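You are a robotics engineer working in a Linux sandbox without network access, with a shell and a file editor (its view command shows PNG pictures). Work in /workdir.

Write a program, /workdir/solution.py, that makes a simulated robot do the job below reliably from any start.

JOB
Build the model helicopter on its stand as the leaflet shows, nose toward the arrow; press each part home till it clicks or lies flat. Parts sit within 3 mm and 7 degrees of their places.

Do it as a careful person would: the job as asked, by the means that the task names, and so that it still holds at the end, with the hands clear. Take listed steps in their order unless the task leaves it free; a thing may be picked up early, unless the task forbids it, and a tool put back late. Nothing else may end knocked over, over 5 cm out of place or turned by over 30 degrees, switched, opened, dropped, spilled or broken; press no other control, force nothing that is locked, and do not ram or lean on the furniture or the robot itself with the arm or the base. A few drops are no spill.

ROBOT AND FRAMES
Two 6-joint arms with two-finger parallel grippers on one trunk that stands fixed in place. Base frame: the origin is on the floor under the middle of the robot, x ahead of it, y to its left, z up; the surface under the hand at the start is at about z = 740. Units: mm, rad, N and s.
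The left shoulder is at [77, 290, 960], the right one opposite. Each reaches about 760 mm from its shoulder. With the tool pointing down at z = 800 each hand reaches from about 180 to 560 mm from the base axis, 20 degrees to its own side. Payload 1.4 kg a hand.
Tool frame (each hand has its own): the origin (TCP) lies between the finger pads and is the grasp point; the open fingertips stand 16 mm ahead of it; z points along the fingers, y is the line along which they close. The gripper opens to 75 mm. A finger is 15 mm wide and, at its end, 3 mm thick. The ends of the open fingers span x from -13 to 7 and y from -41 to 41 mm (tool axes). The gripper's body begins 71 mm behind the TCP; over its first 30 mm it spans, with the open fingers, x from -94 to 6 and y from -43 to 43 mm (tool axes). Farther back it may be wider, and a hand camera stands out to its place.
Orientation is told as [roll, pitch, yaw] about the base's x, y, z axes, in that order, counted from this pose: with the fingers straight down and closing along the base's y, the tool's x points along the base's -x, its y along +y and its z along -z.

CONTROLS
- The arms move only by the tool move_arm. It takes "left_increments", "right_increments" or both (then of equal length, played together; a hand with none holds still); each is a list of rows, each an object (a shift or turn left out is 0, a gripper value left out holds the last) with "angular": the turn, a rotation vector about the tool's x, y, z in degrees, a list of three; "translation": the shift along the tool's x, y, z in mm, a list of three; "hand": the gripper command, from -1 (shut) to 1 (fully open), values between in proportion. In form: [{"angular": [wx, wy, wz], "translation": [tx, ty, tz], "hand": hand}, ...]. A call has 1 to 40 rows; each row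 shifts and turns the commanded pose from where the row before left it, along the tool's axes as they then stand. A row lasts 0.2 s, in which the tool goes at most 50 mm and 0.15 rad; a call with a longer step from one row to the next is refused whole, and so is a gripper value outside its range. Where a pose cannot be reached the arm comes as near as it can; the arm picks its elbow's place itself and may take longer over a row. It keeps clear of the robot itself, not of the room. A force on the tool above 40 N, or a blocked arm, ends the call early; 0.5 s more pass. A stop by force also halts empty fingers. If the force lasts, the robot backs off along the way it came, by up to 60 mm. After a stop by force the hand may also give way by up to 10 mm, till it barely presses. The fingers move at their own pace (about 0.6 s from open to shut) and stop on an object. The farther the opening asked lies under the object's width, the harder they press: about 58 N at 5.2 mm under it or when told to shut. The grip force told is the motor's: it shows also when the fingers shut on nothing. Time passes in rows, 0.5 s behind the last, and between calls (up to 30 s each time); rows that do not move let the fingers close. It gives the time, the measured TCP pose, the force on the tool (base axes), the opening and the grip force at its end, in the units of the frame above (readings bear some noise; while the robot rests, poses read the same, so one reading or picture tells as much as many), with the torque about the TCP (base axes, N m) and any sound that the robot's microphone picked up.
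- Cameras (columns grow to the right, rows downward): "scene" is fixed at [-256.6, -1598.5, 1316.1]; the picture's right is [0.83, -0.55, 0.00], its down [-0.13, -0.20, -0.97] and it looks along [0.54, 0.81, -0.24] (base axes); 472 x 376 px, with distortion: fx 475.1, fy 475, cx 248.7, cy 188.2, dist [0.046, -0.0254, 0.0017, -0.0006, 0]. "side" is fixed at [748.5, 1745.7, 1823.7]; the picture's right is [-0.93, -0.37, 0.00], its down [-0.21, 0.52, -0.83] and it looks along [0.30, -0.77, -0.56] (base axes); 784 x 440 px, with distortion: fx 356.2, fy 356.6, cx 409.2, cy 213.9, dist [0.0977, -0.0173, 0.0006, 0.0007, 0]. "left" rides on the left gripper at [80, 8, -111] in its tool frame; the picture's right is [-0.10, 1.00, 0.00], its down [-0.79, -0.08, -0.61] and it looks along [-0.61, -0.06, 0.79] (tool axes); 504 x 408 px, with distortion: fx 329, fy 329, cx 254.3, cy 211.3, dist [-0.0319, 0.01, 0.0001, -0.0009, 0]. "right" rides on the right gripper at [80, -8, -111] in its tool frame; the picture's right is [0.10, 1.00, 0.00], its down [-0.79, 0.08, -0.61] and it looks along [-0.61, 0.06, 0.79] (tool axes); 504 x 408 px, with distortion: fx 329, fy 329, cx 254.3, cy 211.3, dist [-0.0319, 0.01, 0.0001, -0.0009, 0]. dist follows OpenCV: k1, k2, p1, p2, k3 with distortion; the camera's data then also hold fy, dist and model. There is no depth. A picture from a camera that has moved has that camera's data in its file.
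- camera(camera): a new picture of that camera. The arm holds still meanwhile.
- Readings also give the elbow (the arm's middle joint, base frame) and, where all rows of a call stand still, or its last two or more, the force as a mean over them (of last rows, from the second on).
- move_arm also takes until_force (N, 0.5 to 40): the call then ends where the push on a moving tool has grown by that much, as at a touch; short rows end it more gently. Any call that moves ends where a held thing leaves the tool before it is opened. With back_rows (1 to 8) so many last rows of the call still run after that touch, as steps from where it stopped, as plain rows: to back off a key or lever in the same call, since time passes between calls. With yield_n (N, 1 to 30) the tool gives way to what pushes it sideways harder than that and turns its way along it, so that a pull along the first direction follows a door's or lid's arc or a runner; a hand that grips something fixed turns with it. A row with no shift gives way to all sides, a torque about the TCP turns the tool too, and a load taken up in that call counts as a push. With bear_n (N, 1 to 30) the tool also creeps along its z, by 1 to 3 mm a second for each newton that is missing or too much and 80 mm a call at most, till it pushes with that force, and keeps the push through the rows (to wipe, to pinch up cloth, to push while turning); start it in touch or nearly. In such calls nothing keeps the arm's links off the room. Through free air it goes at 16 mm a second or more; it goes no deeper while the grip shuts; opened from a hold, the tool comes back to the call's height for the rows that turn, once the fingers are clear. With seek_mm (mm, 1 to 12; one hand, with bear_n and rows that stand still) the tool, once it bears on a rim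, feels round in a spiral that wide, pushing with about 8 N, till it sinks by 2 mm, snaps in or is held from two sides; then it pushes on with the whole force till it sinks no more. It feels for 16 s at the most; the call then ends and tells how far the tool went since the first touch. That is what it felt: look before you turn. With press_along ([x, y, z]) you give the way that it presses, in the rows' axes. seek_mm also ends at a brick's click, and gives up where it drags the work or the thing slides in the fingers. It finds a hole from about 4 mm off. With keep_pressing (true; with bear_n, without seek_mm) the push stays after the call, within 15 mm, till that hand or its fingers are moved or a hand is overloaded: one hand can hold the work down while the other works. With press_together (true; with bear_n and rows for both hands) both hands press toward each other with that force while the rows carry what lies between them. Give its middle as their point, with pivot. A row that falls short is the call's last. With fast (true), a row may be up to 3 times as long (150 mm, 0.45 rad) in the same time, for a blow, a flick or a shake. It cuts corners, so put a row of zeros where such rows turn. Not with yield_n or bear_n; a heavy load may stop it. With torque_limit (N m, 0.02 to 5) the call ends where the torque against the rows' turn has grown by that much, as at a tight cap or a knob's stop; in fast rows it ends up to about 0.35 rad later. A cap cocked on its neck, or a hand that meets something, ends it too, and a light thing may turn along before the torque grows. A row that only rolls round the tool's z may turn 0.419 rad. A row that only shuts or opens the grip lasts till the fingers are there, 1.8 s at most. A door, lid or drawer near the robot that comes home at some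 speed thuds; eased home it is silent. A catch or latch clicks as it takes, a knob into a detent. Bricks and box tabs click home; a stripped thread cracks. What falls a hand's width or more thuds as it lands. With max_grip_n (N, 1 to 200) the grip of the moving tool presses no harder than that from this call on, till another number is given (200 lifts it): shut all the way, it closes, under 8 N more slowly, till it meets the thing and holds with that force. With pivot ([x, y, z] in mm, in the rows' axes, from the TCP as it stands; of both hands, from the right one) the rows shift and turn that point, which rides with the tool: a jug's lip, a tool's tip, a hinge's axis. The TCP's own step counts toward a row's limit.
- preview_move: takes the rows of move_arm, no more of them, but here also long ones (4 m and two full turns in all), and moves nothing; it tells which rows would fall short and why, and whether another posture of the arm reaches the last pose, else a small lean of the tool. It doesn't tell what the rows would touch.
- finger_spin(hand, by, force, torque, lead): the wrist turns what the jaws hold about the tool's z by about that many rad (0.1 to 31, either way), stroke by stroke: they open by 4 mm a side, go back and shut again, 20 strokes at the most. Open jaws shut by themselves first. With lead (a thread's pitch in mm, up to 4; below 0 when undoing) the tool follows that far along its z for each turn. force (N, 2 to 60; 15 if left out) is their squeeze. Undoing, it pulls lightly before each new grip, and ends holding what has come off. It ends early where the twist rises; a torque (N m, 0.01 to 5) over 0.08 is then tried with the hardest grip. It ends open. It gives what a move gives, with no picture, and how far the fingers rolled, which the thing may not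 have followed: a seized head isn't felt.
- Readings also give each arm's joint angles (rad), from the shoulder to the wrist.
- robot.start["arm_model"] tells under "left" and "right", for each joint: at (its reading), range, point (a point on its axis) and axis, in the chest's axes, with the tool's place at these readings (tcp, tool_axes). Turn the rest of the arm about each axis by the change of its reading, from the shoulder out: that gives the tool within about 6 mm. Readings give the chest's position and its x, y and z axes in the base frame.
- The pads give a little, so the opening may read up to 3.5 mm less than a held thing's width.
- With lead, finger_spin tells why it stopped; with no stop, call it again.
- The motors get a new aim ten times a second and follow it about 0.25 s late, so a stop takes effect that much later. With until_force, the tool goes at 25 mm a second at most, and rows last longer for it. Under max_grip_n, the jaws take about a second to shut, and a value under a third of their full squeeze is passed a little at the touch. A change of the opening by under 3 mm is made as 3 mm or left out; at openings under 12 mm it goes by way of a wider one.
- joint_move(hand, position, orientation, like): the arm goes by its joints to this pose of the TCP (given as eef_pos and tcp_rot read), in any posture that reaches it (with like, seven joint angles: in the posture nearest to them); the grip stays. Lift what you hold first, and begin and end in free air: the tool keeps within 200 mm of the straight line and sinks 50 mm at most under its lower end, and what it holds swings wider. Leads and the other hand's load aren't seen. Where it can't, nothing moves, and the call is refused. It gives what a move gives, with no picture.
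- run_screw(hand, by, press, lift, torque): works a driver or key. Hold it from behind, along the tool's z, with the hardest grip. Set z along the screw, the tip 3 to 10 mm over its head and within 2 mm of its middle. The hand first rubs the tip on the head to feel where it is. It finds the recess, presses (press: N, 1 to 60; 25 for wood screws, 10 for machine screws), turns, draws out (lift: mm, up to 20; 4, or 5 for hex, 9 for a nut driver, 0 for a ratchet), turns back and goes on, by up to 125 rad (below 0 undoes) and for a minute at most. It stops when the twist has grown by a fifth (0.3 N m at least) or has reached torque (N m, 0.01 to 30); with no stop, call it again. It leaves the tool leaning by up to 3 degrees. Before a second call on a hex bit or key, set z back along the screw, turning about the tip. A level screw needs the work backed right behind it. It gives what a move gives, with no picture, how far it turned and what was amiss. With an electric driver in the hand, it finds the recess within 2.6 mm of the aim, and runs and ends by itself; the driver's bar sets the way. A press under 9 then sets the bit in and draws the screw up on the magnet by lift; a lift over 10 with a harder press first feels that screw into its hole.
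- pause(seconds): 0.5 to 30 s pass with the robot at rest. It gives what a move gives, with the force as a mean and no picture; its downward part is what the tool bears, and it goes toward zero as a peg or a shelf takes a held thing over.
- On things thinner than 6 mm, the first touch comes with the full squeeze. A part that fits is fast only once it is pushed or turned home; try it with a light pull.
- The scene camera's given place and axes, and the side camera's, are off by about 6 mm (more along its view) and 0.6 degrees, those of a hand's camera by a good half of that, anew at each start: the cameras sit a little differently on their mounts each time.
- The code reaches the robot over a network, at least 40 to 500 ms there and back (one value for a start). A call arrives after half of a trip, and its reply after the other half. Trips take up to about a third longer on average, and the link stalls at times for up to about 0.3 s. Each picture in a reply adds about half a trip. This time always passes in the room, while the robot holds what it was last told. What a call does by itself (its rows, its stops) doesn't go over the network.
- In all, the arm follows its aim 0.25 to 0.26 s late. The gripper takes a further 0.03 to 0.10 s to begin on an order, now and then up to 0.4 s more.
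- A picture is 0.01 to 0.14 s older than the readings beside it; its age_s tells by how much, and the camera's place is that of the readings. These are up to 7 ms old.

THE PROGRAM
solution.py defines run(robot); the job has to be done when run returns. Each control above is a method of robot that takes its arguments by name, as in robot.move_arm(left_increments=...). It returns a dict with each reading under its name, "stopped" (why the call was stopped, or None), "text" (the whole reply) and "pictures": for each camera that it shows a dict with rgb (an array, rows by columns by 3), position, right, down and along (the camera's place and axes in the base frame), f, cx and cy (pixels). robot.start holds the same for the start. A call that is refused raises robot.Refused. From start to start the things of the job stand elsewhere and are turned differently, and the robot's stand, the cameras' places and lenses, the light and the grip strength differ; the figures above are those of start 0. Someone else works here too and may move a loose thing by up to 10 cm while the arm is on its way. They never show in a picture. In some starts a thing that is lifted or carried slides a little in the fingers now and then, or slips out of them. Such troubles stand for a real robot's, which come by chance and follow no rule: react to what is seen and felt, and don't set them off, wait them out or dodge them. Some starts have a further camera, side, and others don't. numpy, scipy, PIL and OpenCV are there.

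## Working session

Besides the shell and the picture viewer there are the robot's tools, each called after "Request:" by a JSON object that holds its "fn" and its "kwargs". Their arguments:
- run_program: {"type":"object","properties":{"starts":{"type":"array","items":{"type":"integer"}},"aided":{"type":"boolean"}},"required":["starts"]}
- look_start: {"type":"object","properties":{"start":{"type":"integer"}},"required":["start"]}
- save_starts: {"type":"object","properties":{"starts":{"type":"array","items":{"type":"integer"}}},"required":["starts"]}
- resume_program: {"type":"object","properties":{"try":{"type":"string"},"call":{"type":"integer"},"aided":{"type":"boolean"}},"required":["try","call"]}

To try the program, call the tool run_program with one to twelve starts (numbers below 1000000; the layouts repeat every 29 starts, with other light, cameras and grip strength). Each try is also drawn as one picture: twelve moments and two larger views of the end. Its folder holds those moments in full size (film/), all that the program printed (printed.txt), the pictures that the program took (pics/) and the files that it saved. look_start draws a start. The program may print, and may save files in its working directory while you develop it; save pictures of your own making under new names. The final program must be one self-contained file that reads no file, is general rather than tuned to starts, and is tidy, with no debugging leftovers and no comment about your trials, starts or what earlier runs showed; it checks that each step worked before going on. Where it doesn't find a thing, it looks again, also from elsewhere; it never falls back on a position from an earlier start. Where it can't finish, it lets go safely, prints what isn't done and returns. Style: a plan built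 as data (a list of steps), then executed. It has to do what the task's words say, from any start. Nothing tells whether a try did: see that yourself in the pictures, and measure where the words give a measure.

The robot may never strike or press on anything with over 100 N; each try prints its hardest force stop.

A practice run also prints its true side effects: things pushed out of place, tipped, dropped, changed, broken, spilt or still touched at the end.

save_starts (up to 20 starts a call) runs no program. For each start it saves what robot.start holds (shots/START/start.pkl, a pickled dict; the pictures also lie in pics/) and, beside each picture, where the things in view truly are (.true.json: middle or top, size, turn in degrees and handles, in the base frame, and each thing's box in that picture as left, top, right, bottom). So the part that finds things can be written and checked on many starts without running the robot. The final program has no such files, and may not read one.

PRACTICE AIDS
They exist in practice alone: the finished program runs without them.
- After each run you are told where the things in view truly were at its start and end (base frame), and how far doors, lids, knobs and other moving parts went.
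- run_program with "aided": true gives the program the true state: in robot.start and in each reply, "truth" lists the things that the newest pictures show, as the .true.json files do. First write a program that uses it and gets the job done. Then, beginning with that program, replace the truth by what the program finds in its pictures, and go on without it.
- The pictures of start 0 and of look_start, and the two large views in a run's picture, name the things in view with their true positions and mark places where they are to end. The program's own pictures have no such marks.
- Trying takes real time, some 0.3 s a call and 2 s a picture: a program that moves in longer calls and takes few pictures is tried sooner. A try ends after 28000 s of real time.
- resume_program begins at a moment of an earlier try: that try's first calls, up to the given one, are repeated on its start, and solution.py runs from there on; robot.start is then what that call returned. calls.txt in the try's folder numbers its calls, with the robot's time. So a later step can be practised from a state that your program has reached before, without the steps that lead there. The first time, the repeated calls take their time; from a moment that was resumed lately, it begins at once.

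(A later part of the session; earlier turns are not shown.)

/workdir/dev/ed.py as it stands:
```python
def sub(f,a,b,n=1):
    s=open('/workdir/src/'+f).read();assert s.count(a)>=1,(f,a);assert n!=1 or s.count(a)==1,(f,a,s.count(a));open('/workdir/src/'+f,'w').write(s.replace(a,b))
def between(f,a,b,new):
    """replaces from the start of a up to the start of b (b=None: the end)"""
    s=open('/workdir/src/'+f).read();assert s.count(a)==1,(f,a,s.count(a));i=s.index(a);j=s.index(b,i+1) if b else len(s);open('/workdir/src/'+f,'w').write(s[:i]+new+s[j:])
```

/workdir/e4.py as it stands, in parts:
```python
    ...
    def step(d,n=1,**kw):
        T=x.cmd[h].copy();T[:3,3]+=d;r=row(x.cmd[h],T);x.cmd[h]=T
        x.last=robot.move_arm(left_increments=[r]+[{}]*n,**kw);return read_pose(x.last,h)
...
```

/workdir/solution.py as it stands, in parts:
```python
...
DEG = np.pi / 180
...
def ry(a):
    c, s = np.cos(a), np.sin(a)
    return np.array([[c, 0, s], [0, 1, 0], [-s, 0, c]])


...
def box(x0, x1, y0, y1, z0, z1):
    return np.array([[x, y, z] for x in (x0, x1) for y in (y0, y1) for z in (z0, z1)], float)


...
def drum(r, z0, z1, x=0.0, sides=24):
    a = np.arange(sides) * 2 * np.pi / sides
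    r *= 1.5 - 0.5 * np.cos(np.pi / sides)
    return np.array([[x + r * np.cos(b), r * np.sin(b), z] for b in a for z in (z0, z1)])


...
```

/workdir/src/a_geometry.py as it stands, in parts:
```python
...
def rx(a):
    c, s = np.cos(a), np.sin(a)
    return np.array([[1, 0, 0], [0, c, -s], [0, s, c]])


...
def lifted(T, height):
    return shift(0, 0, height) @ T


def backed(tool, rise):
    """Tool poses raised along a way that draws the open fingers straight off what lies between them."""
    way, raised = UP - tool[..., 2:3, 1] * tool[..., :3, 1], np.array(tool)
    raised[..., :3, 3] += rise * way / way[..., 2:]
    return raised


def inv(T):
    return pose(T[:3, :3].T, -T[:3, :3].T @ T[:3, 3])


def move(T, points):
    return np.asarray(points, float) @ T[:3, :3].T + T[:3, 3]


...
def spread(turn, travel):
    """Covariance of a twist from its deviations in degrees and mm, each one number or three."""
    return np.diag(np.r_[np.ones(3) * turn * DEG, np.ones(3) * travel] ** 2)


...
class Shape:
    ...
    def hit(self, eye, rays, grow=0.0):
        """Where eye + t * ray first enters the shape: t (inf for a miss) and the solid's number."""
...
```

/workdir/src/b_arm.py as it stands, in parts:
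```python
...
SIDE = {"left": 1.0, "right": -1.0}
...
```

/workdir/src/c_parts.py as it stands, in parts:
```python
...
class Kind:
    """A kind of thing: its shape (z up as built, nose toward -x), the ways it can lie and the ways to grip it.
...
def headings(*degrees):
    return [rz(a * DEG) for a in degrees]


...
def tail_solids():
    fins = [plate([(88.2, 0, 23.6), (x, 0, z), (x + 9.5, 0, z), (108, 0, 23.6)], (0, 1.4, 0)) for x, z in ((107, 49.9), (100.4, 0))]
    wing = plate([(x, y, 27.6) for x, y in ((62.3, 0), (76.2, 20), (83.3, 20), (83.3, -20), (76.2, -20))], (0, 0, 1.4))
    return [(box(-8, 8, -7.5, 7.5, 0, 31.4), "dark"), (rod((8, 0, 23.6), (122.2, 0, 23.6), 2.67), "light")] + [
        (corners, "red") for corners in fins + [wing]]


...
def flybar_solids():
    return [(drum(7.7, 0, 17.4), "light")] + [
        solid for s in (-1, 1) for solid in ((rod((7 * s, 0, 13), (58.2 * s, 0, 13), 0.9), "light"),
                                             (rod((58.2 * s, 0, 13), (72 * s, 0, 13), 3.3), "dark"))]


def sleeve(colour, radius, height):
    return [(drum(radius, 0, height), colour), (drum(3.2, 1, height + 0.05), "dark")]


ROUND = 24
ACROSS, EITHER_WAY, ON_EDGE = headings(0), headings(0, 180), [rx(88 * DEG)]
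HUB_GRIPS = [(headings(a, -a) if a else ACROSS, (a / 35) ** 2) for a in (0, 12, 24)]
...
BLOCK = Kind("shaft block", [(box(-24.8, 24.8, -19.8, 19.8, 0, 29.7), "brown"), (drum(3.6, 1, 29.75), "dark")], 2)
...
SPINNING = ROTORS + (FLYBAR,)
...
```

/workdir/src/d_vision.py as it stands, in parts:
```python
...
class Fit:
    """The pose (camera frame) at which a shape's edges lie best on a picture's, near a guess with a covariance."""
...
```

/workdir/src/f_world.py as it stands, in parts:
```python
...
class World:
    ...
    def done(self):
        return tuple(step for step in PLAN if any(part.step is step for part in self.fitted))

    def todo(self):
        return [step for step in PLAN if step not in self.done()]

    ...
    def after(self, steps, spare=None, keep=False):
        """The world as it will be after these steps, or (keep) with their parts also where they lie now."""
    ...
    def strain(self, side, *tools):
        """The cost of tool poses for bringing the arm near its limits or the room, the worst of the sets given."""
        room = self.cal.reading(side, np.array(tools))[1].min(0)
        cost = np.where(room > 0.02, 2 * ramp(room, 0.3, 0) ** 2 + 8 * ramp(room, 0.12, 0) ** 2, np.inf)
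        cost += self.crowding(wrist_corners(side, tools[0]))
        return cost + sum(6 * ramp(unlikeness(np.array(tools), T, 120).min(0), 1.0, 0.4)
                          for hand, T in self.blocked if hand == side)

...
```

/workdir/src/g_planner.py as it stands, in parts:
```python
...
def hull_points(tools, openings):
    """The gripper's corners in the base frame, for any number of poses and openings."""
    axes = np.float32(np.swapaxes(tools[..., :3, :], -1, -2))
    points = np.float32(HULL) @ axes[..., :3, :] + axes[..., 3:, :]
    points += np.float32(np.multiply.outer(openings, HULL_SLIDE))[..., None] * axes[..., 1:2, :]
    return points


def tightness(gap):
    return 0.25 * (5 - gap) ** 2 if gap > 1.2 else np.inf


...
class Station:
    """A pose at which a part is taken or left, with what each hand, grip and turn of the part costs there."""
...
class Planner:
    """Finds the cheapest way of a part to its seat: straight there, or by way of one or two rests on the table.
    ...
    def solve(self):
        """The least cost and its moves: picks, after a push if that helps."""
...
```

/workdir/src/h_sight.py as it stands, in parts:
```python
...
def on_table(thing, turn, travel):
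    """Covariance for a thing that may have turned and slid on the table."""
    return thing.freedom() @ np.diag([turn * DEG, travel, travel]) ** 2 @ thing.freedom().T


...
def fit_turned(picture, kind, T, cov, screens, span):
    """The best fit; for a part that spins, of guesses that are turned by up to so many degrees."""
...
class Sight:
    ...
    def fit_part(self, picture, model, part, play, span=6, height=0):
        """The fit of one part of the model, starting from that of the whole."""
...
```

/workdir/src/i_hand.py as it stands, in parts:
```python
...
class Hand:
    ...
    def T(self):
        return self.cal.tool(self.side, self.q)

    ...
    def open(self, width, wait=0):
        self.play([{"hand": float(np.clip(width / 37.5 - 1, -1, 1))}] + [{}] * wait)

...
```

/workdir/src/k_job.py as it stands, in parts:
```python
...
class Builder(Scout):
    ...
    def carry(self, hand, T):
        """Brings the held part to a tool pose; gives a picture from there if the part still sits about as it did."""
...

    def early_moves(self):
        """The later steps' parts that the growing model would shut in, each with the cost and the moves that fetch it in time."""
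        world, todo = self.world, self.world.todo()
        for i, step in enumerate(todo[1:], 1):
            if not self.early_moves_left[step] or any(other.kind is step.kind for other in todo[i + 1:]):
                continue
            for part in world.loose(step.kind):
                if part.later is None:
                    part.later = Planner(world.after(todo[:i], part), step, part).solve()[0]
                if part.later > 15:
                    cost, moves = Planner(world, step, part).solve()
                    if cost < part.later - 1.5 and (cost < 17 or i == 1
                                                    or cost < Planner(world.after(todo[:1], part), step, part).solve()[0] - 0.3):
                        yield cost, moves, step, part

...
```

```bash
cd /workdir && for f in src/[a-k]_*.py; do awk -v f=$(basename $f) 'length>125 && !/# DEV$/ {print f":"NR": "$0}' $f; done; awk 'length>120' solution.py | wc -l
```

```text
c_parts.py:108:                                                 box(-41.2, 107, -16, 16, 0, 7.9), box(-91.6, -44.3, -12.9, 12.9, 7.9, 12.65))]
c_parts.py:118:     fins = [plate([(88.2, 0, 23.6), (x, 0, z), (x + 9.5, 0, z), (108, 0, 23.6)], (0, 1.4, 0)) for x, z in ((107, 49.9), (100.4, 0))]
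c_parts.py:150:     pinches = [((0, 0, 9.5), 17.6, frames, cost, True) for frames, cost in HUB_GRIPS] + [((0, 0, 2), 17.6, headings(90), 1, False)]
c_parts.py:177: RECEIVER = Kind("receiver", [(box(-7.75, 7.75, -10.75, 10.75, 0, 17.7), "green"), (box(-4.2, 4.2, -5.2, 5.2, 10, 17.75), "dark")], 2,
c_parts.py:182: SHAFT = Kind("main shaft", [(drum(23.1, 24.2, 28.6), "light"), (drum(2.7, 0, 107), "light"), (drum(6.7, 28.6, 40), "light")], ROUND,
c_parts.py:183:              [((0, 0, 38), 13.4, ACROSS, 0, True)] + [((0, 0, z), 5.4, ACROSS, z / 80, True) for z in (50, 65, 85)], (ry(105 * DEG),))
c_parts.py:185:     ((x, 0, 23.6), 5.3, [rx(a * DEG) @ A for a in (-55, -45, -35, 0, 35, 45, 55) for A in EITHER_WAY], 1, False) for x in (28, 44)],
c_parts.py:193:     ((24, 0, 13) + 1.5 * roll[:, 2], 1.8, [roll @ A for A in EITHER_WAY], 3, False) for roll in (rx(64 * DEG), rx(-64 * DEG))])
c_parts.py:195: BLOCK_WITH_SHAFT = Kind("shaft in its block", BLOCK.shape.pieces + [(move(IN_BLOCK, c), colour) for c, colour in SHAFT.shape.pieces], 2)
d_vision.py:96:     """The share of what shows of a shape at pose T (camera frame) that has the colour of its first solid, where it should."""
d_vision.py:185:             tries = np.vstack([best, np.repeat(best, 900 // len(best), 0) + width * dice.normal(size=(900 // len(best) * len(best), 6))])
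g_planner.py:58:         self.grip, self.turn, self.skew, self.tools, self.openings = (a[keep] for a in (g, turn, skew, tools, openings.clip(0, 75)))
g_planner.py:64:         self.cost = np.array([cost + world.strain(side, self.tools, lifted(self.tools, rise), backed(self.tools, rise)) for side in SIDE])
g_planner.py:80:             hidden |= part.kind.shape.hit(move(inv(part.T), eye), (move(tool, [[0, 0, 8]]) - eye) @ part.T[:3, :3], 3)[0][0] < 1
g_planner.py:115:     """A stroke with shut fingers at a part's middle that slides it from a place where it cannot be gripped to a better one."""
g_planner.py:133:         cost += world.crowding(np.hstack([points, hull_points(ends, 0.0)])) + 6 * sum(world.gap(shape, T, 2, part) < 2 for T in way[1:])
g_planner.py:144:                 self.cost, self.side, self.tool, self.end = costs[hand, k] + tightness(gap), list(SIDE)[hand], tools[k], ends[k]
g_planner.py:231:                 self.rests += [Station(self, crowded, rest) for rest in crowded.free_rests(self.kind, lies[self.lies:], self.part)]
g_planner.py:238:             pushes = [Push(self.world, self.part, heading * DEG, distance) for heading, distance in product(range(0, 360, 40), (45, 80))]
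h_sight.py:121:         fits = Fit(picture, shape, T, cov, screens), fit_turned(picture, part.kind, T, cov + on_table(resting, 3, 2.5), screens, 18)
h_sight.py:137:         firm = Fit(picture, shape, T, held.doubt + carry(held.grip, creep) + spread([0, 0, held.kind in SPINNING], 0), screens)
h_sight.py:181:         """How far the picture shows a fitted part off its place, up to some height, as a twist; None if it does not show it."""
h_sight.py:184:             fit = max((self.fit_part(picture, model, part, spread([tilt, tilt, 3], [2, 2, 3]), span, height) for height in heights),
i_hand.py:196:         """The poses on the way down to a tool pose: first one at which the hand is above all loose parts, if there is room."""
i_hand.py:225:         width, rolls, self.held = self.held.width, self.held.kind.folds == ROUND and abs((self.T @ inv(self.held.grip))[2, 2]) < 0.7, None
k_job.py:52:         tools = [pose(rz(s * heading * DEG) @ ry(-lean * DEG) @ FINGERS_DOWN, (x, s * y, z)) for x, y, z, heading, lean in places]
k_job.py:310:         """How far a fitted part is off its place, up to some height, by the first picture that shows it; None if none does."""
k_job.py:342:         """The later steps' parts that the growing model would shut in, each with the cost and the moves that fetch it in time."""
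k_job.py:353:                                                     or cost < Planner(world.after(todo[:1], part), step, part).solve()[0] - 0.3):
k_job.py:426:         """Spins rotors that have been brushed round on the shaft back to their places; the lower one takes the upper along."""
k_job.py:454:         return (["fit the " + step.kind.name for step in self.world.todo()] + ["press home a part that has not clicked"] * loose
56
```

```bash
cd /workdir && sed -n 1,239p src/c_parts.py
```

```text
from b_arm import *
# ---------------------------------------------------------------- the gripper and the kit

FINGER = [[(5.3, 0, 16), (5.3, 2.8, 16), (-5.6, 0, 16), (-5.6, 2.2, 16), (5.4, 7.6, -11.1), (5.4, 1, -11.1),
           (-18, 0, 2.2), (-44.8, 0, -40)],
          [(5.4, 7.6, -11.1), (5.4, 1, -11.1), (5.5, 22.8, -48), (5.5, 4, -48), (-42.8, 0.5, -40)]]
FINGER_BASE = box(-62, 6, 0, 23, -72, -46)
HOUSING = [box(-94, 6, -45, 45, -175, -71),
           np.array([(x, y, z) for x, z in ((62, -123), (96, -97), (111, -116), (77, -143)) for y in (-30, 30)], float),
           box(-80, 77, -25, 25, -150, -123), box(-85, -3, -40, 40, -270, -175)]


def both_fingers(solids, opening):
    return [(np.add(corners, (0, opening / 2, 0)) * (1, side, 1), "dark") for corners in solids for side in (-1, 1)]


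@cache
def fingers(opening):
    return Shape(both_fingers(FINGER, opening))


@cache
def gripper(opening):
    return Shape(both_fingers(FINGER + [FINGER_BASE], opening) + [(corners, "dark") for corners in HOUSING], 4.0)


def placed(x, y, turn, rest):
    return pose(rz(turn), (x, y, 0)) @ rest


# A place to grip a part: frames have their y along the closing line, about which the fingers may lean by so many
# degrees; depths say how far short of the middle the tool point stops; fits, whether the part can be fitted so.
Pinch = namedtuple("Pinch", "middle width frames cost fits lean depths", defaults=(150, (5, 8.5, 12)))


class Kind:
    """A kind of thing: its shape (z up as built, nose toward -x), the ways it can lie and the ways to grip it.

    folds: how many turns about z leave it the same. lies: its rotations as it usually rests on the table.
    perches: rotations in which it may be let go although it then tips a little farther.
    """

    def __init__(self, name, solids, folds=1, pinches=(), lies=(np.eye(3),), perches=()):
        self.name, self.shape, self.folds = name, Shape(solids), folds
        self.turns = np.array([pose(rz(2 * np.pi * i / folds)) for i in range(folds)])
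        self.rests, self.perches = ([self.resting(R) for R in rotations] for rotations in (lies, perches))
        self.grips = [(pose(A, p.middle) @ pose(ry(lean * DEG) @ FINGERS_DOWN) @ shift(0, 0, -depth), p.width,
                       p.cost + 0.12 * (depth - 5), p.fits)
                      for p in starmap(Pinch, pinches) for A in p.frames for depth in p.depths
                      for lean in range(-p.lean, p.lean + 1, 5)]

    def resting(self, R):
        """The pose on the table with this rotation, and the turn after which it looks the same again."""
        period = 1 if abs(R[2, 2]) < 0.99 else (self.folds < ROUND) / self.folds
        return pose(R, (0, 0, TABLE - (self.shape.vertices @ R[2]).min())), 2 * np.pi * period

    @cached_property
    def any_rests(self):
        """The usual rests and those in which it may end after a fall."""
        rests = list(self.rests)
        for down in self.shape.undersides():
            if all((self.turns[:, :3, :3] @ down @ -rest[2, :3]).max() < 0.93 for rest, _ in rests):
                rests.append(self.resting(Rotation.align_vectors([-UP], [down])[0].as_matrix()))
        return rests

    def nearest(self, T, other):
        """Of the poses that look the same as T, the one that is turned most like the other."""
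        turn = inv(T) @ other
        angle = np.arctan2(turn[1, 0] - turn[0, 1], turn[0, 0] + turn[1, 1])
        pitch = 2 * np.pi / self.folds
        return T @ pose(rz(angle if self.folds == ROUND else pitch * np.round(angle / pitch)))

    def offset(self, T, other):
        """The turn and the shift, in the frame of T, that bring a thing to the other pose."""
        return untwist(inv(T) @ self.nearest(other, T))

    def alike(self, T, other):
        offset = self.offset(T, other)
        return norm(offset[:3]) < 0.3 and norm(offset[3:]) < 9


def headings(*degrees):
    return [rz(a * DEG) for a in degrees]


def stand_solids():
    solids = [(box(-68.2, -46.1, 2.9, 9.3, 10, 12), "gold"),
              (plate([(-68.2, 15, 11), (-68.2, -2.7, 11), (-85.9, 6.1, 11)], (0, 0, 2)), "gold"),
              (box(-89.7, 89.7, -51.7, 51.7, 2.7, 11.95), "slate"), (box(-70, 70, -32, 32, 0, 2.7), "dark")]
    for y in (-34, 34):
        for s in (-1, 1):
            solids += [(box(-15.7, 15.7, y + 4.15 * s, y + 7.5 * s, 11.95, 19), "dark"),
                       (box(57.1 * s, 61.8 * s, y - 5.7, y + 5.7, 11.95, 17.1), "dark")]
    return solids


def gear_solids():
    solids = [box(-37.9, 37.9, -14.8, 14.8, 19, 27.7)]
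    for s in (-1, 1):
        solids += [rod((-55, 34 * s, 3), (55, 34 * s, 3), 2.85), drum(2.8, 27.7, 33.2, 28 * s)]
        for x in (-30, 30):
            solids += [rod((x, 34 * s, 3), (x, 27.4 * s, 17), 2.1), rod((x, 27.4 * s, 17), (x, 14 * s, 22.4), 2.1)]
    return [(corners, "light") for corners in solids]


def frame_solids():
    solids = [(corners, "dark") for corners in (box(-94.8, -41.2, -20, 20, 7.9, 12.6), box(-107, -41.2, -23.3, 23.3, 0, 7.9),
                                                box(-41.2, 107, -16, 16, 0, 7.9), box(-91.6, -44.3, -12.9, 12.9, 7.9, 12.65))]
    for x, outer, inner, top in ((-24, 12.7, 9.7, 16.2), (34, 12.7, 9.7, 16.2), (5, 6.9, 3.2, 35.6)):
        solids += [(drum(outer, 7.9, top, x), "light"), (drum(inner, 7.9, top + 0.05, x), "dark")]
    for x, half, top in ((65.1, 14.4, 12.5), (93.7, 11.4, 15.5)):
        solids += [(box(x - 11.45, x + 11.45, -half, half, 7.9, top), "light"),
                   (box(x - 8.5, x + 8.5, 3 - half, half - 3, 7.9, top + 0.05), "dark")]
    return solids


def tail_solids():
    fins = [plate([(88.2, 0, 23.6), (x, 0, z), (x + 9.5, 0, z), (108, 0, 23.6)], (0, 1.4, 0)) for x, z in ((107, 49.9), (100.4, 0))]
    wing = plate([(x, y, 27.6) for x, y in ((62.3, 0), (76.2, 20), (83.3, 20), (83.3, -20), (76.2, -20))], (0, 0, 1.4))
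    return [(box(-8, 8, -7.5, 7.5, 0, 31.4), "dark"), (rod((8, 0, 23.6), (122.2, 0, 23.6), 2.67), "light")] + [
        (corners, "red") for corners in fins + [wing]]


def canopy_solids():
    ribs = np.array([(-46.5, 3.1, 3.8), (-39, 10.9, 13.5), (-26, 18.5, 23.8), (-9, 23.3, 33.5), (8, 23.3, 40.3),
                     (25, 23.3, 43.2), (46.5, 23.3, 43.2)])

    def skin(stations, start, count, proud):
        c, s = np.cos(np.linspace(start, np.pi - start, count)), np.abs(np.sin(np.linspace(start, np.pi - start, count)))
        return np.vstack([np.c_[np.full(count, x), (np.interp(x, *ribs.T[:2]) + proud) * np.sign(c) * np.abs(c) ** 0.64,
                                (np.interp(x, *ribs.T[::2]) + proud) * s ** 0.64] for x in stations])

    return [(skin(ribs[:, 0], 0, 15, 0), "red"), (skin((-19.4, -9, 8, 21.6), 0.63, 11, 0.3), "dark")]


def blade(x):
    """The middle and the width of a rotor's blade at a distance from its hub."""
    return np.array([x, (x - 35) / 15.7, 10.7]), 21.4 - (x - 35) / 12.35


def rotor_solids(colour, pitch):
    outline = [middle + side * width / 2 * np.array([0, 1, pitch])
               for middle, width in (((7.5, 0, 10.7), 7), blade(35), blade(134)) for side in (-1, 1)]
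    return [(drum(8.8, 0, 13.6), colour), (drum(3, 1, 13.65), "dark")] + [
        (plate(np.array(outline) * (s, s, 1), (0, 0, 1.4)), colour) for s in (-1, 1)]


def rotor_pinches(pitch):
    """The hub across the blades; its base along them, to turn a fallen rotor over; and a blade's faces at either edge."""
    pinches = [((0, 0, 9.5), 17.6, frames, cost, True) for frames, cost in HUB_GRIPS] + [((0, 0, 2), 17.6, headings(90), 1, False)]
    for (middle, width), side, (A, cost) in product(map(blade, (50, 75, 100, 122)), (-1, 1), zip(EITHER_WAY, (0.5, 0))):
        pinches.append((middle + side * width / 2 * np.array([0, 1, pitch]), 1.4, [rx(pitch - side * 90 * DEG) @ A],
                        cost + middle[0] / 80, False, 25, (7.5, 9.5)))
    return pinches


def flybar_solids():
    return [(drum(7.7, 0, 17.4), "light")] + [
        solid for s in (-1, 1) for solid in ((rod((7 * s, 0, 13), (58.2 * s, 0, 13), 0.9), "light"),
                                             (rod((58.2 * s, 0, 13), (72 * s, 0, 13), 3.3), "dark"))]


def sleeve(colour, radius, height):
    return [(drum(radius, 0, height), colour), (drum(3.2, 1, height + 0.05), "dark")]


ROUND = 24
ACROSS, EITHER_WAY, ON_EDGE = headings(0), headings(0, 180), [rx(88 * DEG)]
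HUB_GRIPS = [(headings(a, -a) if a else ACROSS, (a / 35) ** 2) for a in (0, 12, 24)]
STAND = Kind("stand", stand_solids())
BLOCK = Kind("shaft block", [(box(-24.8, 24.8, -19.8, 19.8, 0, 29.7), "brown"), (drum(3.6, 1, 29.75), "dark")], 2)
GEAR = Kind("landing gear", gear_solids(), 2, [((x, 0, 24), 29.6, ACROSS, abs(x) / 20, True) for x in (-12, 0, 12)])
FRAME = Kind("frame", frame_solids(), 1, [((-3, 0, 6.5), 32, EITHER_WAY, 0, True),
                                          ((5, 0, 30), 13.8, headings(*range(0, 360, 30)), 1.5, True)])
MOTOR = Kind("motor", [(drum(9.05, 3.1, 25.8), "light"), (drum(9.0, 0, 3.1), "dark"), (drum(4.0, 29.5, 35), "gold")], ROUND,
             [((0, 0, z), 18, ACROSS, abs(z - 16) / 12, True) for z in (15, 18, 21)], (ry(90 * DEG), np.eye(3)))
RECEIVER = Kind("receiver", [(box(-7.75, 7.75, -10.75, 10.75, 0, 17.7), "green"), (box(-4.2, 4.2, -5.2, 5.2, 10, 17.75), "dark")], 2,
                [((x, 0, 14), 21.5, ACROSS, abs(x) / 2, True) for x in (0, -4, 4)] + [
                    ((0, 0, z), 15.5, headings(90), 0, z > 9) for z in (14, 4)])
BATTERY = Kind("battery", [(rounded(box(-23, 23, -12, 12, 0, 18), 2), "blue")], 2,
               [((0, 0, 14), 23, ACROSS, 0, True), ((0, 0, 14), 45, headings(90), 0.7, True)])
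SHAFT = Kind("main shaft", [(drum(23.1, 24.2, 28.6), "light"), (drum(2.7, 0, 107), "light"), (drum(6.7, 28.6, 40), "light")], ROUND,
             [((0, 0, 38), 13.4, ACROSS, 0, True)] + [((0, 0, z), 5.4, ACROSS, z / 80, True) for z in (50, 65, 85)], (ry(105 * DEG),))
TAIL = Kind("tail boom", tail_solids(), 1, [((0, 0, 24), 15, EITHER_WAY, 0, True)] + [
    ((x, 0, 23.6), 5.3, [rx(a * DEG) @ A for a in (-55, -45, -35, 0, 35, 45, 55) for A in EITHER_WAY], 1, False) for x in (28, 44)],
    (np.eye(3), ry(-8.3 * DEG) @ rx(90 * DEG), ry(-8.3 * DEG) @ rx(-90 * DEG)))
CANOPY = Kind("canopy", canopy_solids(), 1, [((x, 0, 17), 46.4, EITHER_WAY, abs(x - 12) / 20, True) for x in (6, 20)])
SWASHPLATE = Kind("swashplate", sleeve("blue", 12.4, 11.8), ROUND, [((0, 0, 9), 24.8, ACROSS, 0, True)])
LOWER_ROTOR = Kind("lower rotor", rotor_solids("dark", 0.12), 2, rotor_pinches(0.12), perches=ON_EDGE)
SPACER = Kind("spacer", sleeve("gold", 7.4, 17.5), ROUND, [((x, 0, 13), 14.8, ACROSS, abs(x), True) for x in (0, -2.5, 2.5)])
UPPER_ROTOR = Kind("upper rotor", rotor_solids("red", -0.12), 2, rotor_pinches(-0.12), perches=ON_EDGE)
FLYBAR = Kind("flybar", flybar_solids(), 2, [((0, 0, 13), 15.3, frames, cost, True) for frames, cost in HUB_GRIPS] + [
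    ((24, 0, 13) + 1.5 * roll[:, 2], 1.8, [roll @ A for A in EITHER_WAY], 3, False) for roll in (rx(64 * DEG), rx(-64 * DEG))])
IN_BLOCK = shift(0, 0, 5.8)
BLOCK_WITH_SHAFT = Kind("shaft in its block", BLOCK.shape.pieces + [(move(IN_BLOCK, c), colour) for c, colour in SHAFT.shape.pieces], 2)


class Step:
    """A part, the part it goes on, its seat there, how far above the seat the two first meet, and whether it clicks.

    turn: its angle on the host in degrees. covers: a part that it goes over, and may disturb in a try that fails.
    """

    def __init__(self, kind, host, seat, entry, clicks, turn=0, covers=None):
        self.kind, self.host, self.entry, self.clicks, self.covers = kind, host, entry, clicks, covers
        self.seat = pose(rz(turn * DEG), seat)


PLAN = [
    Step(GEAR, STAND, (0, 0, 12), entry=7, clicks=True),
    Step(FRAME, GEAR, (-5, 0, 28), entry=6, clicks=True),
    Step(MOTOR, FRAME, (-24, 0, 8), entry=9.5, clicks=True),
    Step(MOTOR, FRAME, (34, 0, 8), entry=9.5, clicks=True),
    Step(RECEIVER, FRAME, (65.5, 0, 8), entry=5, clicks=True),
    Step(BATTERY, FRAME, (-68.8, 0, 8), entry=5, clicks=False),
    Step(SHAFT, FRAME, (5, 0, 12), entry=24, clicks=True),
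    Step(CANOPY, FRAME, (-87.2, 0, 8), entry=18, clicks=True, covers=BATTERY),
    Step(TAIL, FRAME, (94.1, 0, 8), entry=8, clicks=True),
    Step(SWASHPLATE, SHAFT, (0, 0, 40), entry=67, clicks=False),
    Step(LOWER_ROTOR, SHAFT, (0, 0, 52), entry=55, clicks=False, turn=57),
    Step(SPACER, SHAFT, (0, 0, 66), entry=41, clicks=False),
    Step(UPPER_ROTOR, SHAFT, (0, 0, 84), entry=23, clicks=False, turn=-29),
    Step(FLYBAR, SHAFT, (0, 0, 98), entry=9, clicks=True, covers=UPPER_ROTOR),
]
ROTORS = (LOWER_ROTOR, UPPER_ROTOR)
SPINNING = ROTORS + (FLYBAR,)


def place_on_stand(step):
    host = next((other for other in PLAN if other.kind is step.host), None)
    return place_on_stand(host) @ step.seat if host else step.seat


@cache
def model_after(steps):
    """The stand with the parts of these steps as one thing: without those that spin, and the most striking first."""
    parts = [(STAND, np.eye(4))] + [(step.kind, place_on_stand(step)) for step in steps if step.kind not in SPINNING]
    parts.sort(key=lambda part: part[0] is not CANOPY)
    return Kind("model", [(move(T, corners), colour) for kind, T in parts for corners, colour in kind.shape.pieces])
```

```bash
cd /workdir && sed -n 178,190p src/d_vision.py; sed -n 178,192p src/h_sight.py; sed -n 1,25p src/a_geometry.py; cat v/pt_a.txt v/pt_b.txt | cut -c1-200
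```

```text
        reach = np.clip(np.ceil(3 * np.percentile(np.sqrt(((J @ cov) * J).sum(1)), 90)), 2, 40)
        steps, _, contrast, J, weight = edge_profiles(picture, shape, self.T, k, reach)
        strength = contrast / (contrast + 0.12)
        strength -= ndimage.uniform_filter1d(strength, 17, axis=1)
        root, dice, best = np.linalg.cholesky(cov), np.random.default_rng(0), np.zeros((1, 6))
        for width, keep in ((1.0, 24), (0.4, 12), (0.16, 6), (0.07, 1)):
            blurred = ndimage.gaussian_filter1d(strength, max(0.3 * width * reach, 0.5), axis=1)
            tries = np.vstack([best, np.repeat(best, 900 // len(best), 0) + width * dice.normal(size=(900 // len(best) * len(best), 6))])
            index = np.clip(np.round(2 * (tries @ root.T @ J.T - steps[0])), 0, len(steps) - 1).astype(int)
            score = blurred[np.arange(len(k)), index] @ weight
            best = tries[np.argsort(0.004 * abs(score.max()) * (tries ** 2).sum(1) - score)[:keep]]
        return root @ best[0]

        return self.cal.camera(picture) @ self.fit_part(picture, model, part, spread([0.4, 0.4, 1], [0.7, 0.7, 0.5])).T

    def misplacement(self, picture, part, rise):
        """How far the picture shows a fitted part off its place, up to some height, as a twist; None if it does not show it."""
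        model, least = self.fit_model(picture), 60 if part.kind in SPINNING else 12
        for heights, span, tilt in (([0], 6, 2), (np.arange(0, rise + 4, 7), 90, 4)):
            fit = max((self.fit_part(picture, model, part, spread([tilt, tilt, 3], [2, 2, 3]), span, height) for height in heights),
                      key=lambda fit: fit.quality * (fit.seen > least))
            offset = part.kind.offset(model.T @ part.place, fit.T)
            log("RESULT", part.kind.name, offset / ([DEG] * 3 + [1] * 3), "q %.2f %.2f" % (model.quality, fit.quality), int(fit.seen))  # DEV
            if fit.seen <= least:
                return None
            colour = colour_match(picture, part.kind.shape, fit.T, self.screens(picture, part.kind.shape, fit.T, [part]))
            if fit.quality > 0.55 and colour > 0.25 and norm(offset[3:5]) < 5:
                return offset
from collections import namedtuple
from contextlib import suppress
from copy import copy
from functools import cache, cached_property
from itertools import product, repeat, starmap

import cv2
import numpy as np
from scipy import ndimage
from scipy.spatial import ConvexHull
from scipy.spatial.transform import Rotation

import pickle, time  # DEV
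np.set_printoptions(precision=1, suppress=True, linewidth=220)  # DEV
EVENTS, CLOCK, QUIET, OUT = [], [0.0], [False], [None]  # DEV
def log(*a):  # DEV
    if not QUIET[0]: print("%5.0f" % CLOCK[0], *[round(float(x), 2) if isinstance(x, (float, np.floating)) else x for x in a], flush=True, file=OUT[0])  # DEV
def record(tag, picture, kind=None, *a):  # DEV
    EVENTS.append((tag, getattr(picture, "number", None), kind and kind.name + ("_%d" % len(kind.shape.pieces)) * (kind.name == "model"), [(x.T, x.quality, x.seen, x.guess) if hasattr(x, "quality") else x for x in a]))  # DEV
# ---------------------------------------------------------------- geometry (mm, rad)

TABLE = 740.0
UP = np.array([0.0, 0.0, 1.0])
DEG = np.pi / 180

0 47s lower 13(l+45 l+45 r-14 r-14); upper 18(r+40 r+40)
1 13s [0:flyba 21 l+35 l+35 l-10 l-10]; space?; upper 15(r+45 r+45 l-14 l-14)
2 41s upper 17(r+60/t-59s23b r+60/t-59s24b r+14 r+14)
3 78s tail  18(r-35/t-34b r-57/t55b r+10 r+10); upper 17(r-59/t59s24b r-59/t59s24b r+10 r+10)
4 65s [0:flyba 29 r+35 r+35 r-19 r-19]; [7:upper 19 r+59/t-59s24b r+59/t-59s23b r+19 r+19]; lower 12(l+40 l+40 r-14 r-14)
24 44s [0:flyba 19 r-14 r-14 r-10 r-10]; lower 12(l+45 l+45 r+10 r+10); upper 17(r-59/t59s24b r-59/t59s24b r+10 r+10)
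15 33s lower 13(l+45 l+45 r-14 r-14); upper 18(r-59/t59s24b r-59/t59s23b r+19 r+19)
16 39s [0:flyba 23 l+40 l+40 l+14 l+14]; upper 16(r-59/t59s24b r-59/t59s23b r-14 r-14)
17 76s [0:flyba 16 r+14 r+14 r-14 r-14]; lower 15(l+59/t59s24b l+59/t59s23b l-4 l-4); upper 17(r-59/t-59s24b r-52/t-52s31b l+10 l+10)
18 42s [0:space 19 r+29 r+29 r+14 r+14]; [0:flyba inf r+29 r+29 r-14 r-14]; tail  21(r+39/t34b r+39/t34b r-44/t-44b r+45/t45b r+10 r+10); upper 13(r+45 r+45 r+14 r+14)
```

```bash
cd /workdir && cp solution.py v/before_wrap.py && python - <<'E'
import sys; sys.path.insert(0,'dev')
from ed import *
f='c_parts.py'
sub(f,'''    solids = [(corners, "dark") for corners in (box(-94.8, -41.2, -20, 20, 7.9, 12.6), box(-107, -41.2, -23.3, 23.3, 0, 7.9),
                                                box(-41.2, 107, -16, 16, 0, 7.9), box(-91.6, -44.3, -12.9, 12.9, 7.9, 12.65))]
''','''    solids = [(corners, "dark") for corners in (
        box(-94.8, -41.2, -20, 20, 7.9, 12.6), box(-107, -41.2, -23.3, 23.3, 0, 7.9),
        box(-41.2, 107, -16, 16, 0, 7.9), box(-91.6, -44.3, -12.9, 12.9, 7.9, 12.65))]
''')
sub(f,'''(108, 0, 23.6)], (0, 1.4, 0)) for x, z in''','''(108, 0, 23.6)], (0, 1.4, 0))
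            for x, z in''')
sub(f,'''for frames, cost in HUB_GRIPS] + [((0, 0, 2), 17.6, headings(90), 1, False)]''','''for frames, cost in HUB_GRIPS] + [
        ((0, 0, 2), 17.6, headings(90), 1, False)]''')
between(f,'MOTOR = Kind("motor"','BATTERY = Kind(','''MOTOR = Kind("motor", [(drum(9.05, 3.1, 25.8), "light"), (drum(9.0, 0, 3.1), "dark"), (drum(4.0, 29.5, 35), "gold")],
             ROUND, [((0, 0, z), 18, ACROSS, abs(z - 16) / 12, True) for z in (15, 18, 21)], (ry(90 * DEG), np.eye(3)))
RECEIVER = Kind("receiver",
                [(box(-7.75, 7.75, -10.75, 10.75, 0, 17.7), "green"), (box(-4.2, 4.2, -5.2, 5.2, 10, 17.75), "dark")],
                2, [((x, 0, 14), 21.5, ACROSS, abs(x) / 2, True) for x in (0, -4, 4)]
                + [((0, 0, z), 15.5, headings(90), 0, z > 9) for z in (14, 4)])
''')
E
grep -n "def between" -A8 dev/ed.py; sed -n 176,186p src/c_parts.py | cut -c1-80
```

```text
3:def between(f,a,b,new):
4-    """replaces from the start of a up to the start of b (b=None: the end)"""
5-    s=open('/workdir/src/'+f).read();assert s.count(a)==1,(f,a,s.count(a));i=s.index(a);j=s.index(b,i+1) if b else len(s);open('/workdir/src/'+f,'w').write(s[:i]+new+s[j:])
FRAME = Kind("frame", frame_solids(), 1, [((-3, 0, 6.5), 32, EITHER_WAY, 0, True
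                                          ((5, 0, 30), 13.8, headings(*range(0, 
MOTOR = Kind("motor", [(drum(9.05, 3.1, 25.8), "light"), (drum(9.0, 0, 3.1), "da
             ROUND, [((0, 0, z), 18, ACROSS, abs(z - 16) / 12, True) for z in (1
RECEIVER = Kind("receiver",
                [(box(-7.75, 7.75, -10.75, 10.75, 0, 17.7), "green"), (box(-4.2,
                2, [((x, 0, 14), 21.5, ACROSS, abs(x) / 2, True) for x in (0, -4
                + [((0, 0, z), 15.5, headings(90), 0, z > 9) for z in (14, 4)])
BATTERY = Kind("battery", [(rounded(box(-23, 23, -12, 12, 0, 18), 2), "blue")], 
               [((0, 0, 14), 23, ACROSS, 0, True), ((0, 0, 14), 45, headings(90)
SHAFT = Kind("main shaft", [(drum(23.1, 24.2, 28.6), "light"), (drum(2.7, 0, 107
```

```bash
cd /workdir && python - <<'E'
import sys; sys.path.insert(0,'dev')
from ed import *
f='c_parts.py'
between(f,'SHAFT = Kind("main shaft"','CANOPY = Kind(','''SHAFT = Kind("main shaft",
             [(drum(23.1, 24.2, 28.6), "light"), (drum(2.7, 0, 107), "light"), (drum(6.7, 28.6, 40), "light")], ROUND,
             [((0, 0, 38), 13.4, ACROSS, 0, True)] + [((0, 0, z), 5.4, ACROSS, z / 80, True) for z in (50, 65, 85)],
             (ry(105 * DEG),))
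TAIL = Kind("tail boom", tail_solids(), 1, [((0, 0, 24), 15, EITHER_WAY, 0, True)] + [
    ((x, 0, 23.6), 5.3, [rx(a * DEG) @ A for a in (-55, -45, -35, 0, 35, 45, 55) for A in EITHER_WAY], 1, False)
    for x in (28, 44)], (np.eye(3), ry(-8.3 * DEG) @ rx(90 * DEG), ry(-8.3 * DEG) @ rx(-90 * DEG)))
''')
sub(f,'''SPACER = Kind("spacer", sleeve("gold", 7.4, 17.5), ROUND, [((x''','''SPACER = Kind("spacer", sleeve("gold", 7.4, 17.5), ROUND,
              [((x''')
sub(f,'''FLYBAR = Kind("flybar", flybar_solids(), 2, [((0, 0, 13), 15.3, frames, cost, True) for frames, cost in HUB_GRIPS] + [
    ((24, 0, 13) + 1.5 * roll[:, 2], 1.8, [roll @ A for A in EITHER_WAY], 3, False) for roll in (rx(64 * DEG), rx(-64 * DEG))])
''','''FLYBAR = Kind("flybar", flybar_solids(), 2,
              [((0, 0, 13), 15.3, frames, cost, True) for frames, cost in HUB_GRIPS]
              + [((24, 0, 13) + 1.5 * roll[:, 2], 1.8, [roll @ A for A in EITHER_WAY], 3, False)
                 for roll in (rx(64 * DEG), rx(-64 * DEG))])
''')
sub(f,'''BLOCK_WITH_SHAFT = Kind("shaft in its block", BLOCK''','''BLOCK_WITH_SHAFT = Kind("shaft in its block",
                        BLOCK''')
f='d_vision.py'
sub(f,'''"""The share of what shows of a shape at pose T (camera frame) that has the colour of its first solid, where it should."""''','''"""The share of what shows of a shape's first solid, at pose T in the camera's frame, that has the right colour."""''')
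sub(f,'''            tries = np.vstack([best, np.repeat(best, 900 // len(best), 0) + width * dice.normal(size=(900 // len(best) * len(best), 6))])
''','''            seeds = np.repeat(best, 900 // len(best), 0)
            tries = np.vstack([best, seeds + width * dice.normal(size=seeds.shape)])
''')
f='g_planner.py'
sub(f,'''        self.grip, self.turn, self.skew, self.tools, self.openings = (a[keep] for a in (g, turn, skew, tools, openings.clip(0, 75)))
''','''        self.grip, self.turn, self.skew, self.tools = (a[keep] for a in (g, turn, skew, tools))
        self.openings = openings[keep].clip(0, 75)
''')
sub(f,'''        self.cost = np.array([cost + world.strain(side, self.tools, lifted(self.tools, rise), backed(self.tools, rise)) for side in SIDE])
''','''        way = self.tools, lifted(self.tools, rise), backed(self.tools, rise)
        self.cost = np.array([cost + world.strain(side, *way) for side in SIDE])
''')
sub(f,'''            hidden |= part.kind.shape.hit(move(inv(part.T), eye), (move(tool, [[0, 0, 8]]) - eye) @ part.T[:3, :3], 3)[0][0] < 1
''','''            ray = (move(tool, [[0, 0, 8]]) - eye) @ part.T[:3, :3]
            hidden |= part.kind.shape.hit(move(inv(part.T), eye), ray, 3)[0][0] < 1
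''')
sub(f,'''"""A stroke with shut fingers at a part's middle that slides it from a place where it cannot be gripped to a better one."""''','''"""A stroke with shut fingers at a part's middle that slides it away from a place where it cannot be gripped."""''')
sub(f,'''hull_points(ends, 0.0)])) + 6 * sum(''','''hull_points(ends, 0.0)]))
        cost += 6 * sum(''')
sub(f,'''                self.cost, self.side, self.tool, self.end = costs[hand, k] + tightness(gap), list(SIDE)[hand], tools[k], ends[k]
''','''                self.cost, self.side = costs[hand, k] + tightness(gap), list(SIDE)[hand]
                self.tool, self.end = tools[k], ends[k]
''')
sub(f,'''[Station(self, crowded, rest) for rest in crowded''','''[Station(self, crowded, rest)
                               for rest in crowded''')
sub(f,'''heading * DEG, distance) for heading''','''heading * DEG, distance)
                      for heading''')
f='h_sight.py'
sub(f,'''        fits = Fit(picture, shape, T, cov, screens), fit_turned(picture, part.kind, T, cov + on_table(resting, 3, 2.5), screens, 18)
''','''        fits = (Fit(picture, shape, T, cov, screens),
                fit_turned(picture, part.kind, T, cov + on_table(resting, 3, 2.5), screens, 18))
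''')
sub(f,'''        firm = Fit(picture, shape, T, held.doubt + carry(held.grip, creep) + spread([0, 0, held.kind in SPINNING], 0), screens)
''','''        spin = spread([0, 0, held.kind in SPINNING], 0)
        firm = Fit(picture, shape, T, held.doubt + carry(held.grip, creep) + spin, screens)
''')
sub(f,'''"""How far the picture shows a fitted part off its place, up to some height, as a twist; None if it does not show it."""''','''"""The twist by which a fitted part is off its place, up to some height; None if the picture doesn't show it."""''')
sub(f,'''            fit = max((self.fit_part(picture, model, part, spread([tilt, tilt, 3], [2, 2, 3]), span, height) for height in heights),
''','''            doubt = spread([tilt, tilt, 3], [2, 2, 3])
            fit = max((self.fit_part(picture, model, part, doubt, span, height) for height in heights),
''')
f='i_hand.py'
sub(f,'''"""The poses on the way down to a tool pose: first one at which the hand is above all loose parts, if there is room."""''','''"""The poses on the way down to a tool pose: first one above all loose parts, if there is room."""''')
sub(f,'''        width, rolls, self.held = self.held.width, self.held.kind.folds == ROUND and abs((self.T @ inv(self.held.grip))[2, 2]) < 0.7, None
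        if rolls:
            self.open(width + 5, wait=10)
        self.open(width + margin)
''','''        held, self.held = self.held, None
        if held.kind.folds == ROUND and abs((self.T @ inv(held.grip))[2, 2]) < 0.7:
            self.open(held.width + 5, wait=10)
        self.open(held.width + margin)
''')
f='k_job.py'
sub(f,'''(x, s * y, z)) for x, y''','''(x, s * y, z))
                 for x, y''')
sub(f,'''"""How far a fitted part is off its place, up to some height, by the first picture that shows it; None if none does."""''','''"""How far a fitted part is off its place, by the first picture that shows it; None if none does."""''')
sub(f,'''"""The later steps' parts that the growing model would shut in, each with the cost and the moves that fetch it in time."""''','''"""The later parts that the growing model would shut in, each with the cost and the moves that fetch it now."""''')
sub(f,'''                    if cost < part.later - 1.5 and (cost < 17 or i == 1
                                                    or cost < Planner(world.after(todo[:1], part), step, part).solve()[0] - 0.3):
''','''                    next_cost = lambda: Planner(world.after(todo[:1], part), step, part).solve()[0]
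                    if cost < part.later - 1.5 and (cost < 17 or i == 1 or cost < next_cost() - 0.3):
''')
sub(f,'''                    part.later = Planner(world.after(todo[:i], part), step, part).solve()[0]
''','''                    part.later = self.cost_after(todo[:i], step, part)
''')
sub(f,'''                    next_cost = lambda: Planner(world.after(todo[:1], part), step, part).solve()[0]
                    if cost < part.later - 1.5 and (cost < 17 or i == 1 or cost < next_cost() - 0.3):
''','''                    if cost < part.later - 1.5 and (
                            cost < 17 or i == 1 or cost < self.cost_after(todo[:1], step, part) - 0.3):
''')
sub(f,'''    def early_moves(self):''','''    def cost_after(self, steps, step, part):
        """The cost of bringing a loose part to its seat once some other steps are done."""
        return Planner(self.world.after(steps, part), step, part).solve()[0]

    def early_moves(self):''')
sub(f,'''"""Spins rotors that have been brushed round on the shaft back to their places; the lower one takes the upper along."""''','''"""Spins rotors that were brushed round on the shaft back to their places; the lower takes the upper along."""''')
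sub(f,'''        return (["fit the " + step.kind.name for step in self.world.todo()] + ["press home a part that has not clicked"] * loose
''','''        return (["fit the " + step.kind.name for step in self.world.todo()]
                + ["press home a part that has not clicked"] * loose
''')
E
for f in src/[a-k]_*.py; do awk -v f=$(basename $f) 'length>120 && !/# DEV$/ {print f":"NR": "$0}' $f; done
```

```text
b_arm.py:62:     return np.r_[np.minimum(q - JOINT_LOW, JOINT_HIGH - q), (points[-1] - points[0]) @ unit(points[1] - points[0]) / 1000]
b_arm.py:77:     return np.stack([0 * fore, np.sin(upper) + 0.6 * fore, fore, -np.sin(hand), -np.cos(hand) * np.cos(lean), 0 * fore], -1)
c_parts.py:131:         c, s = np.cos(np.linspace(start, np.pi - start, count)), np.abs(np.sin(np.linspace(start, np.pi - start, count)))
c_parts.py:151:     """The hub across the blades; its base along them, to turn a fallen rotor over; and a blade's faces at either edge."""
f_world.py:15:     depths = [np.minimum(front - points[..., 0], top - points[..., 2]).max(-1) for front, top in ((185, 885), (115, 1010))]
f_world.py:20:     """How much too near to the robot the finished model, or a hand at one of its seats, comes at this pose of the stand."""
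f_world.py:147:                 taken |= cv2.fillConvexPoly(np.zeros(taken.shape, np.uint8), cv2.convexHull(cells[:, ::-1].copy()), 1) > 0
g_planner.py:52:         tools[:, :3, 3] = middles - 8 * tools[:, :3, 2] + (5 * tipped * np.sign(tools[:, 2, 1]))[:, None] * tools[:, :3, 1]
g_planner.py:78:         for T, part in product([tool] + [lifted(backed(tool, HOVER), h) for h in range(0, 151, 30)], self.world.fitted[2:]):
g_planner.py:93:             part, way = self.T @ planner.kind.turns[self.turn[k]], [backed(tool, h) for h in np.arange(0, self.rise + 1, 10)]
g_planner.py:134:         way, points = [shift(*-length * behind) @ part.T for length in np.linspace(0, distance, 6)], hull_points(tools, 0.0)
h_sight.py:30:     return fits[max(fits, key=lambda turn: fits[turn].quality * (fits[turn].seen / most) ** 0.3 - 0.03 * abs(turn) / span)]
h_sight.py:193:             colour = colour_match(picture, part.kind.shape, fit.T, self.screens(picture, part.kind.shape, fit.T, [part]))
h_sight.py:268:             bare |= (sample(cv2.medianBlur(free.astype(np.float32), 5), uv) > 0.4) & picture.inside(uv) & (seen[..., 2] > 0)
i_hand.py:139:                 floor = min([world.safe_height - 12] + [low + 0.4 * norm((place - end)[:2]) - 4 for end, _, low in ends])
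i_hand.py:140:                 cost += (max(0, wanted - self.gap(q, opening)) / 3) ** 2 + (max(0, floor - points[:, 2].min()) / 10) ** 2
i_hand.py:270:             self.follow([self.aim + 0.7 * (self.posture(T) - self.q) + self.give(0.5 * self.force[2] * UP)], 4.0, self.aim)
j_fitting.py:82:         """Presses harder and harder till the part is home and all due clicks are heard; again if it pops out afterwards."""
k_job.py:4: # Tool poses from which the left hand overlooks its half of the table: x, y, z, heading and lean; the right one mirrors them.
k_job.py:85:         for picture in self.visit(hand, sorted(most_unlike(postures, 0.3, 6), key=lambda q: q[5]), (75, 50, 26, 12, 50, 75)):
k_job.py:246:         """Lowers the held part to a pose on the table and lets go; it is then looked for where it should come to rest."""
k_job.py:461:                 + ["turn the %s to its place" % part.kind.name for part in self.world.fitted if abs(part.turn) > 7 * DEG])
```

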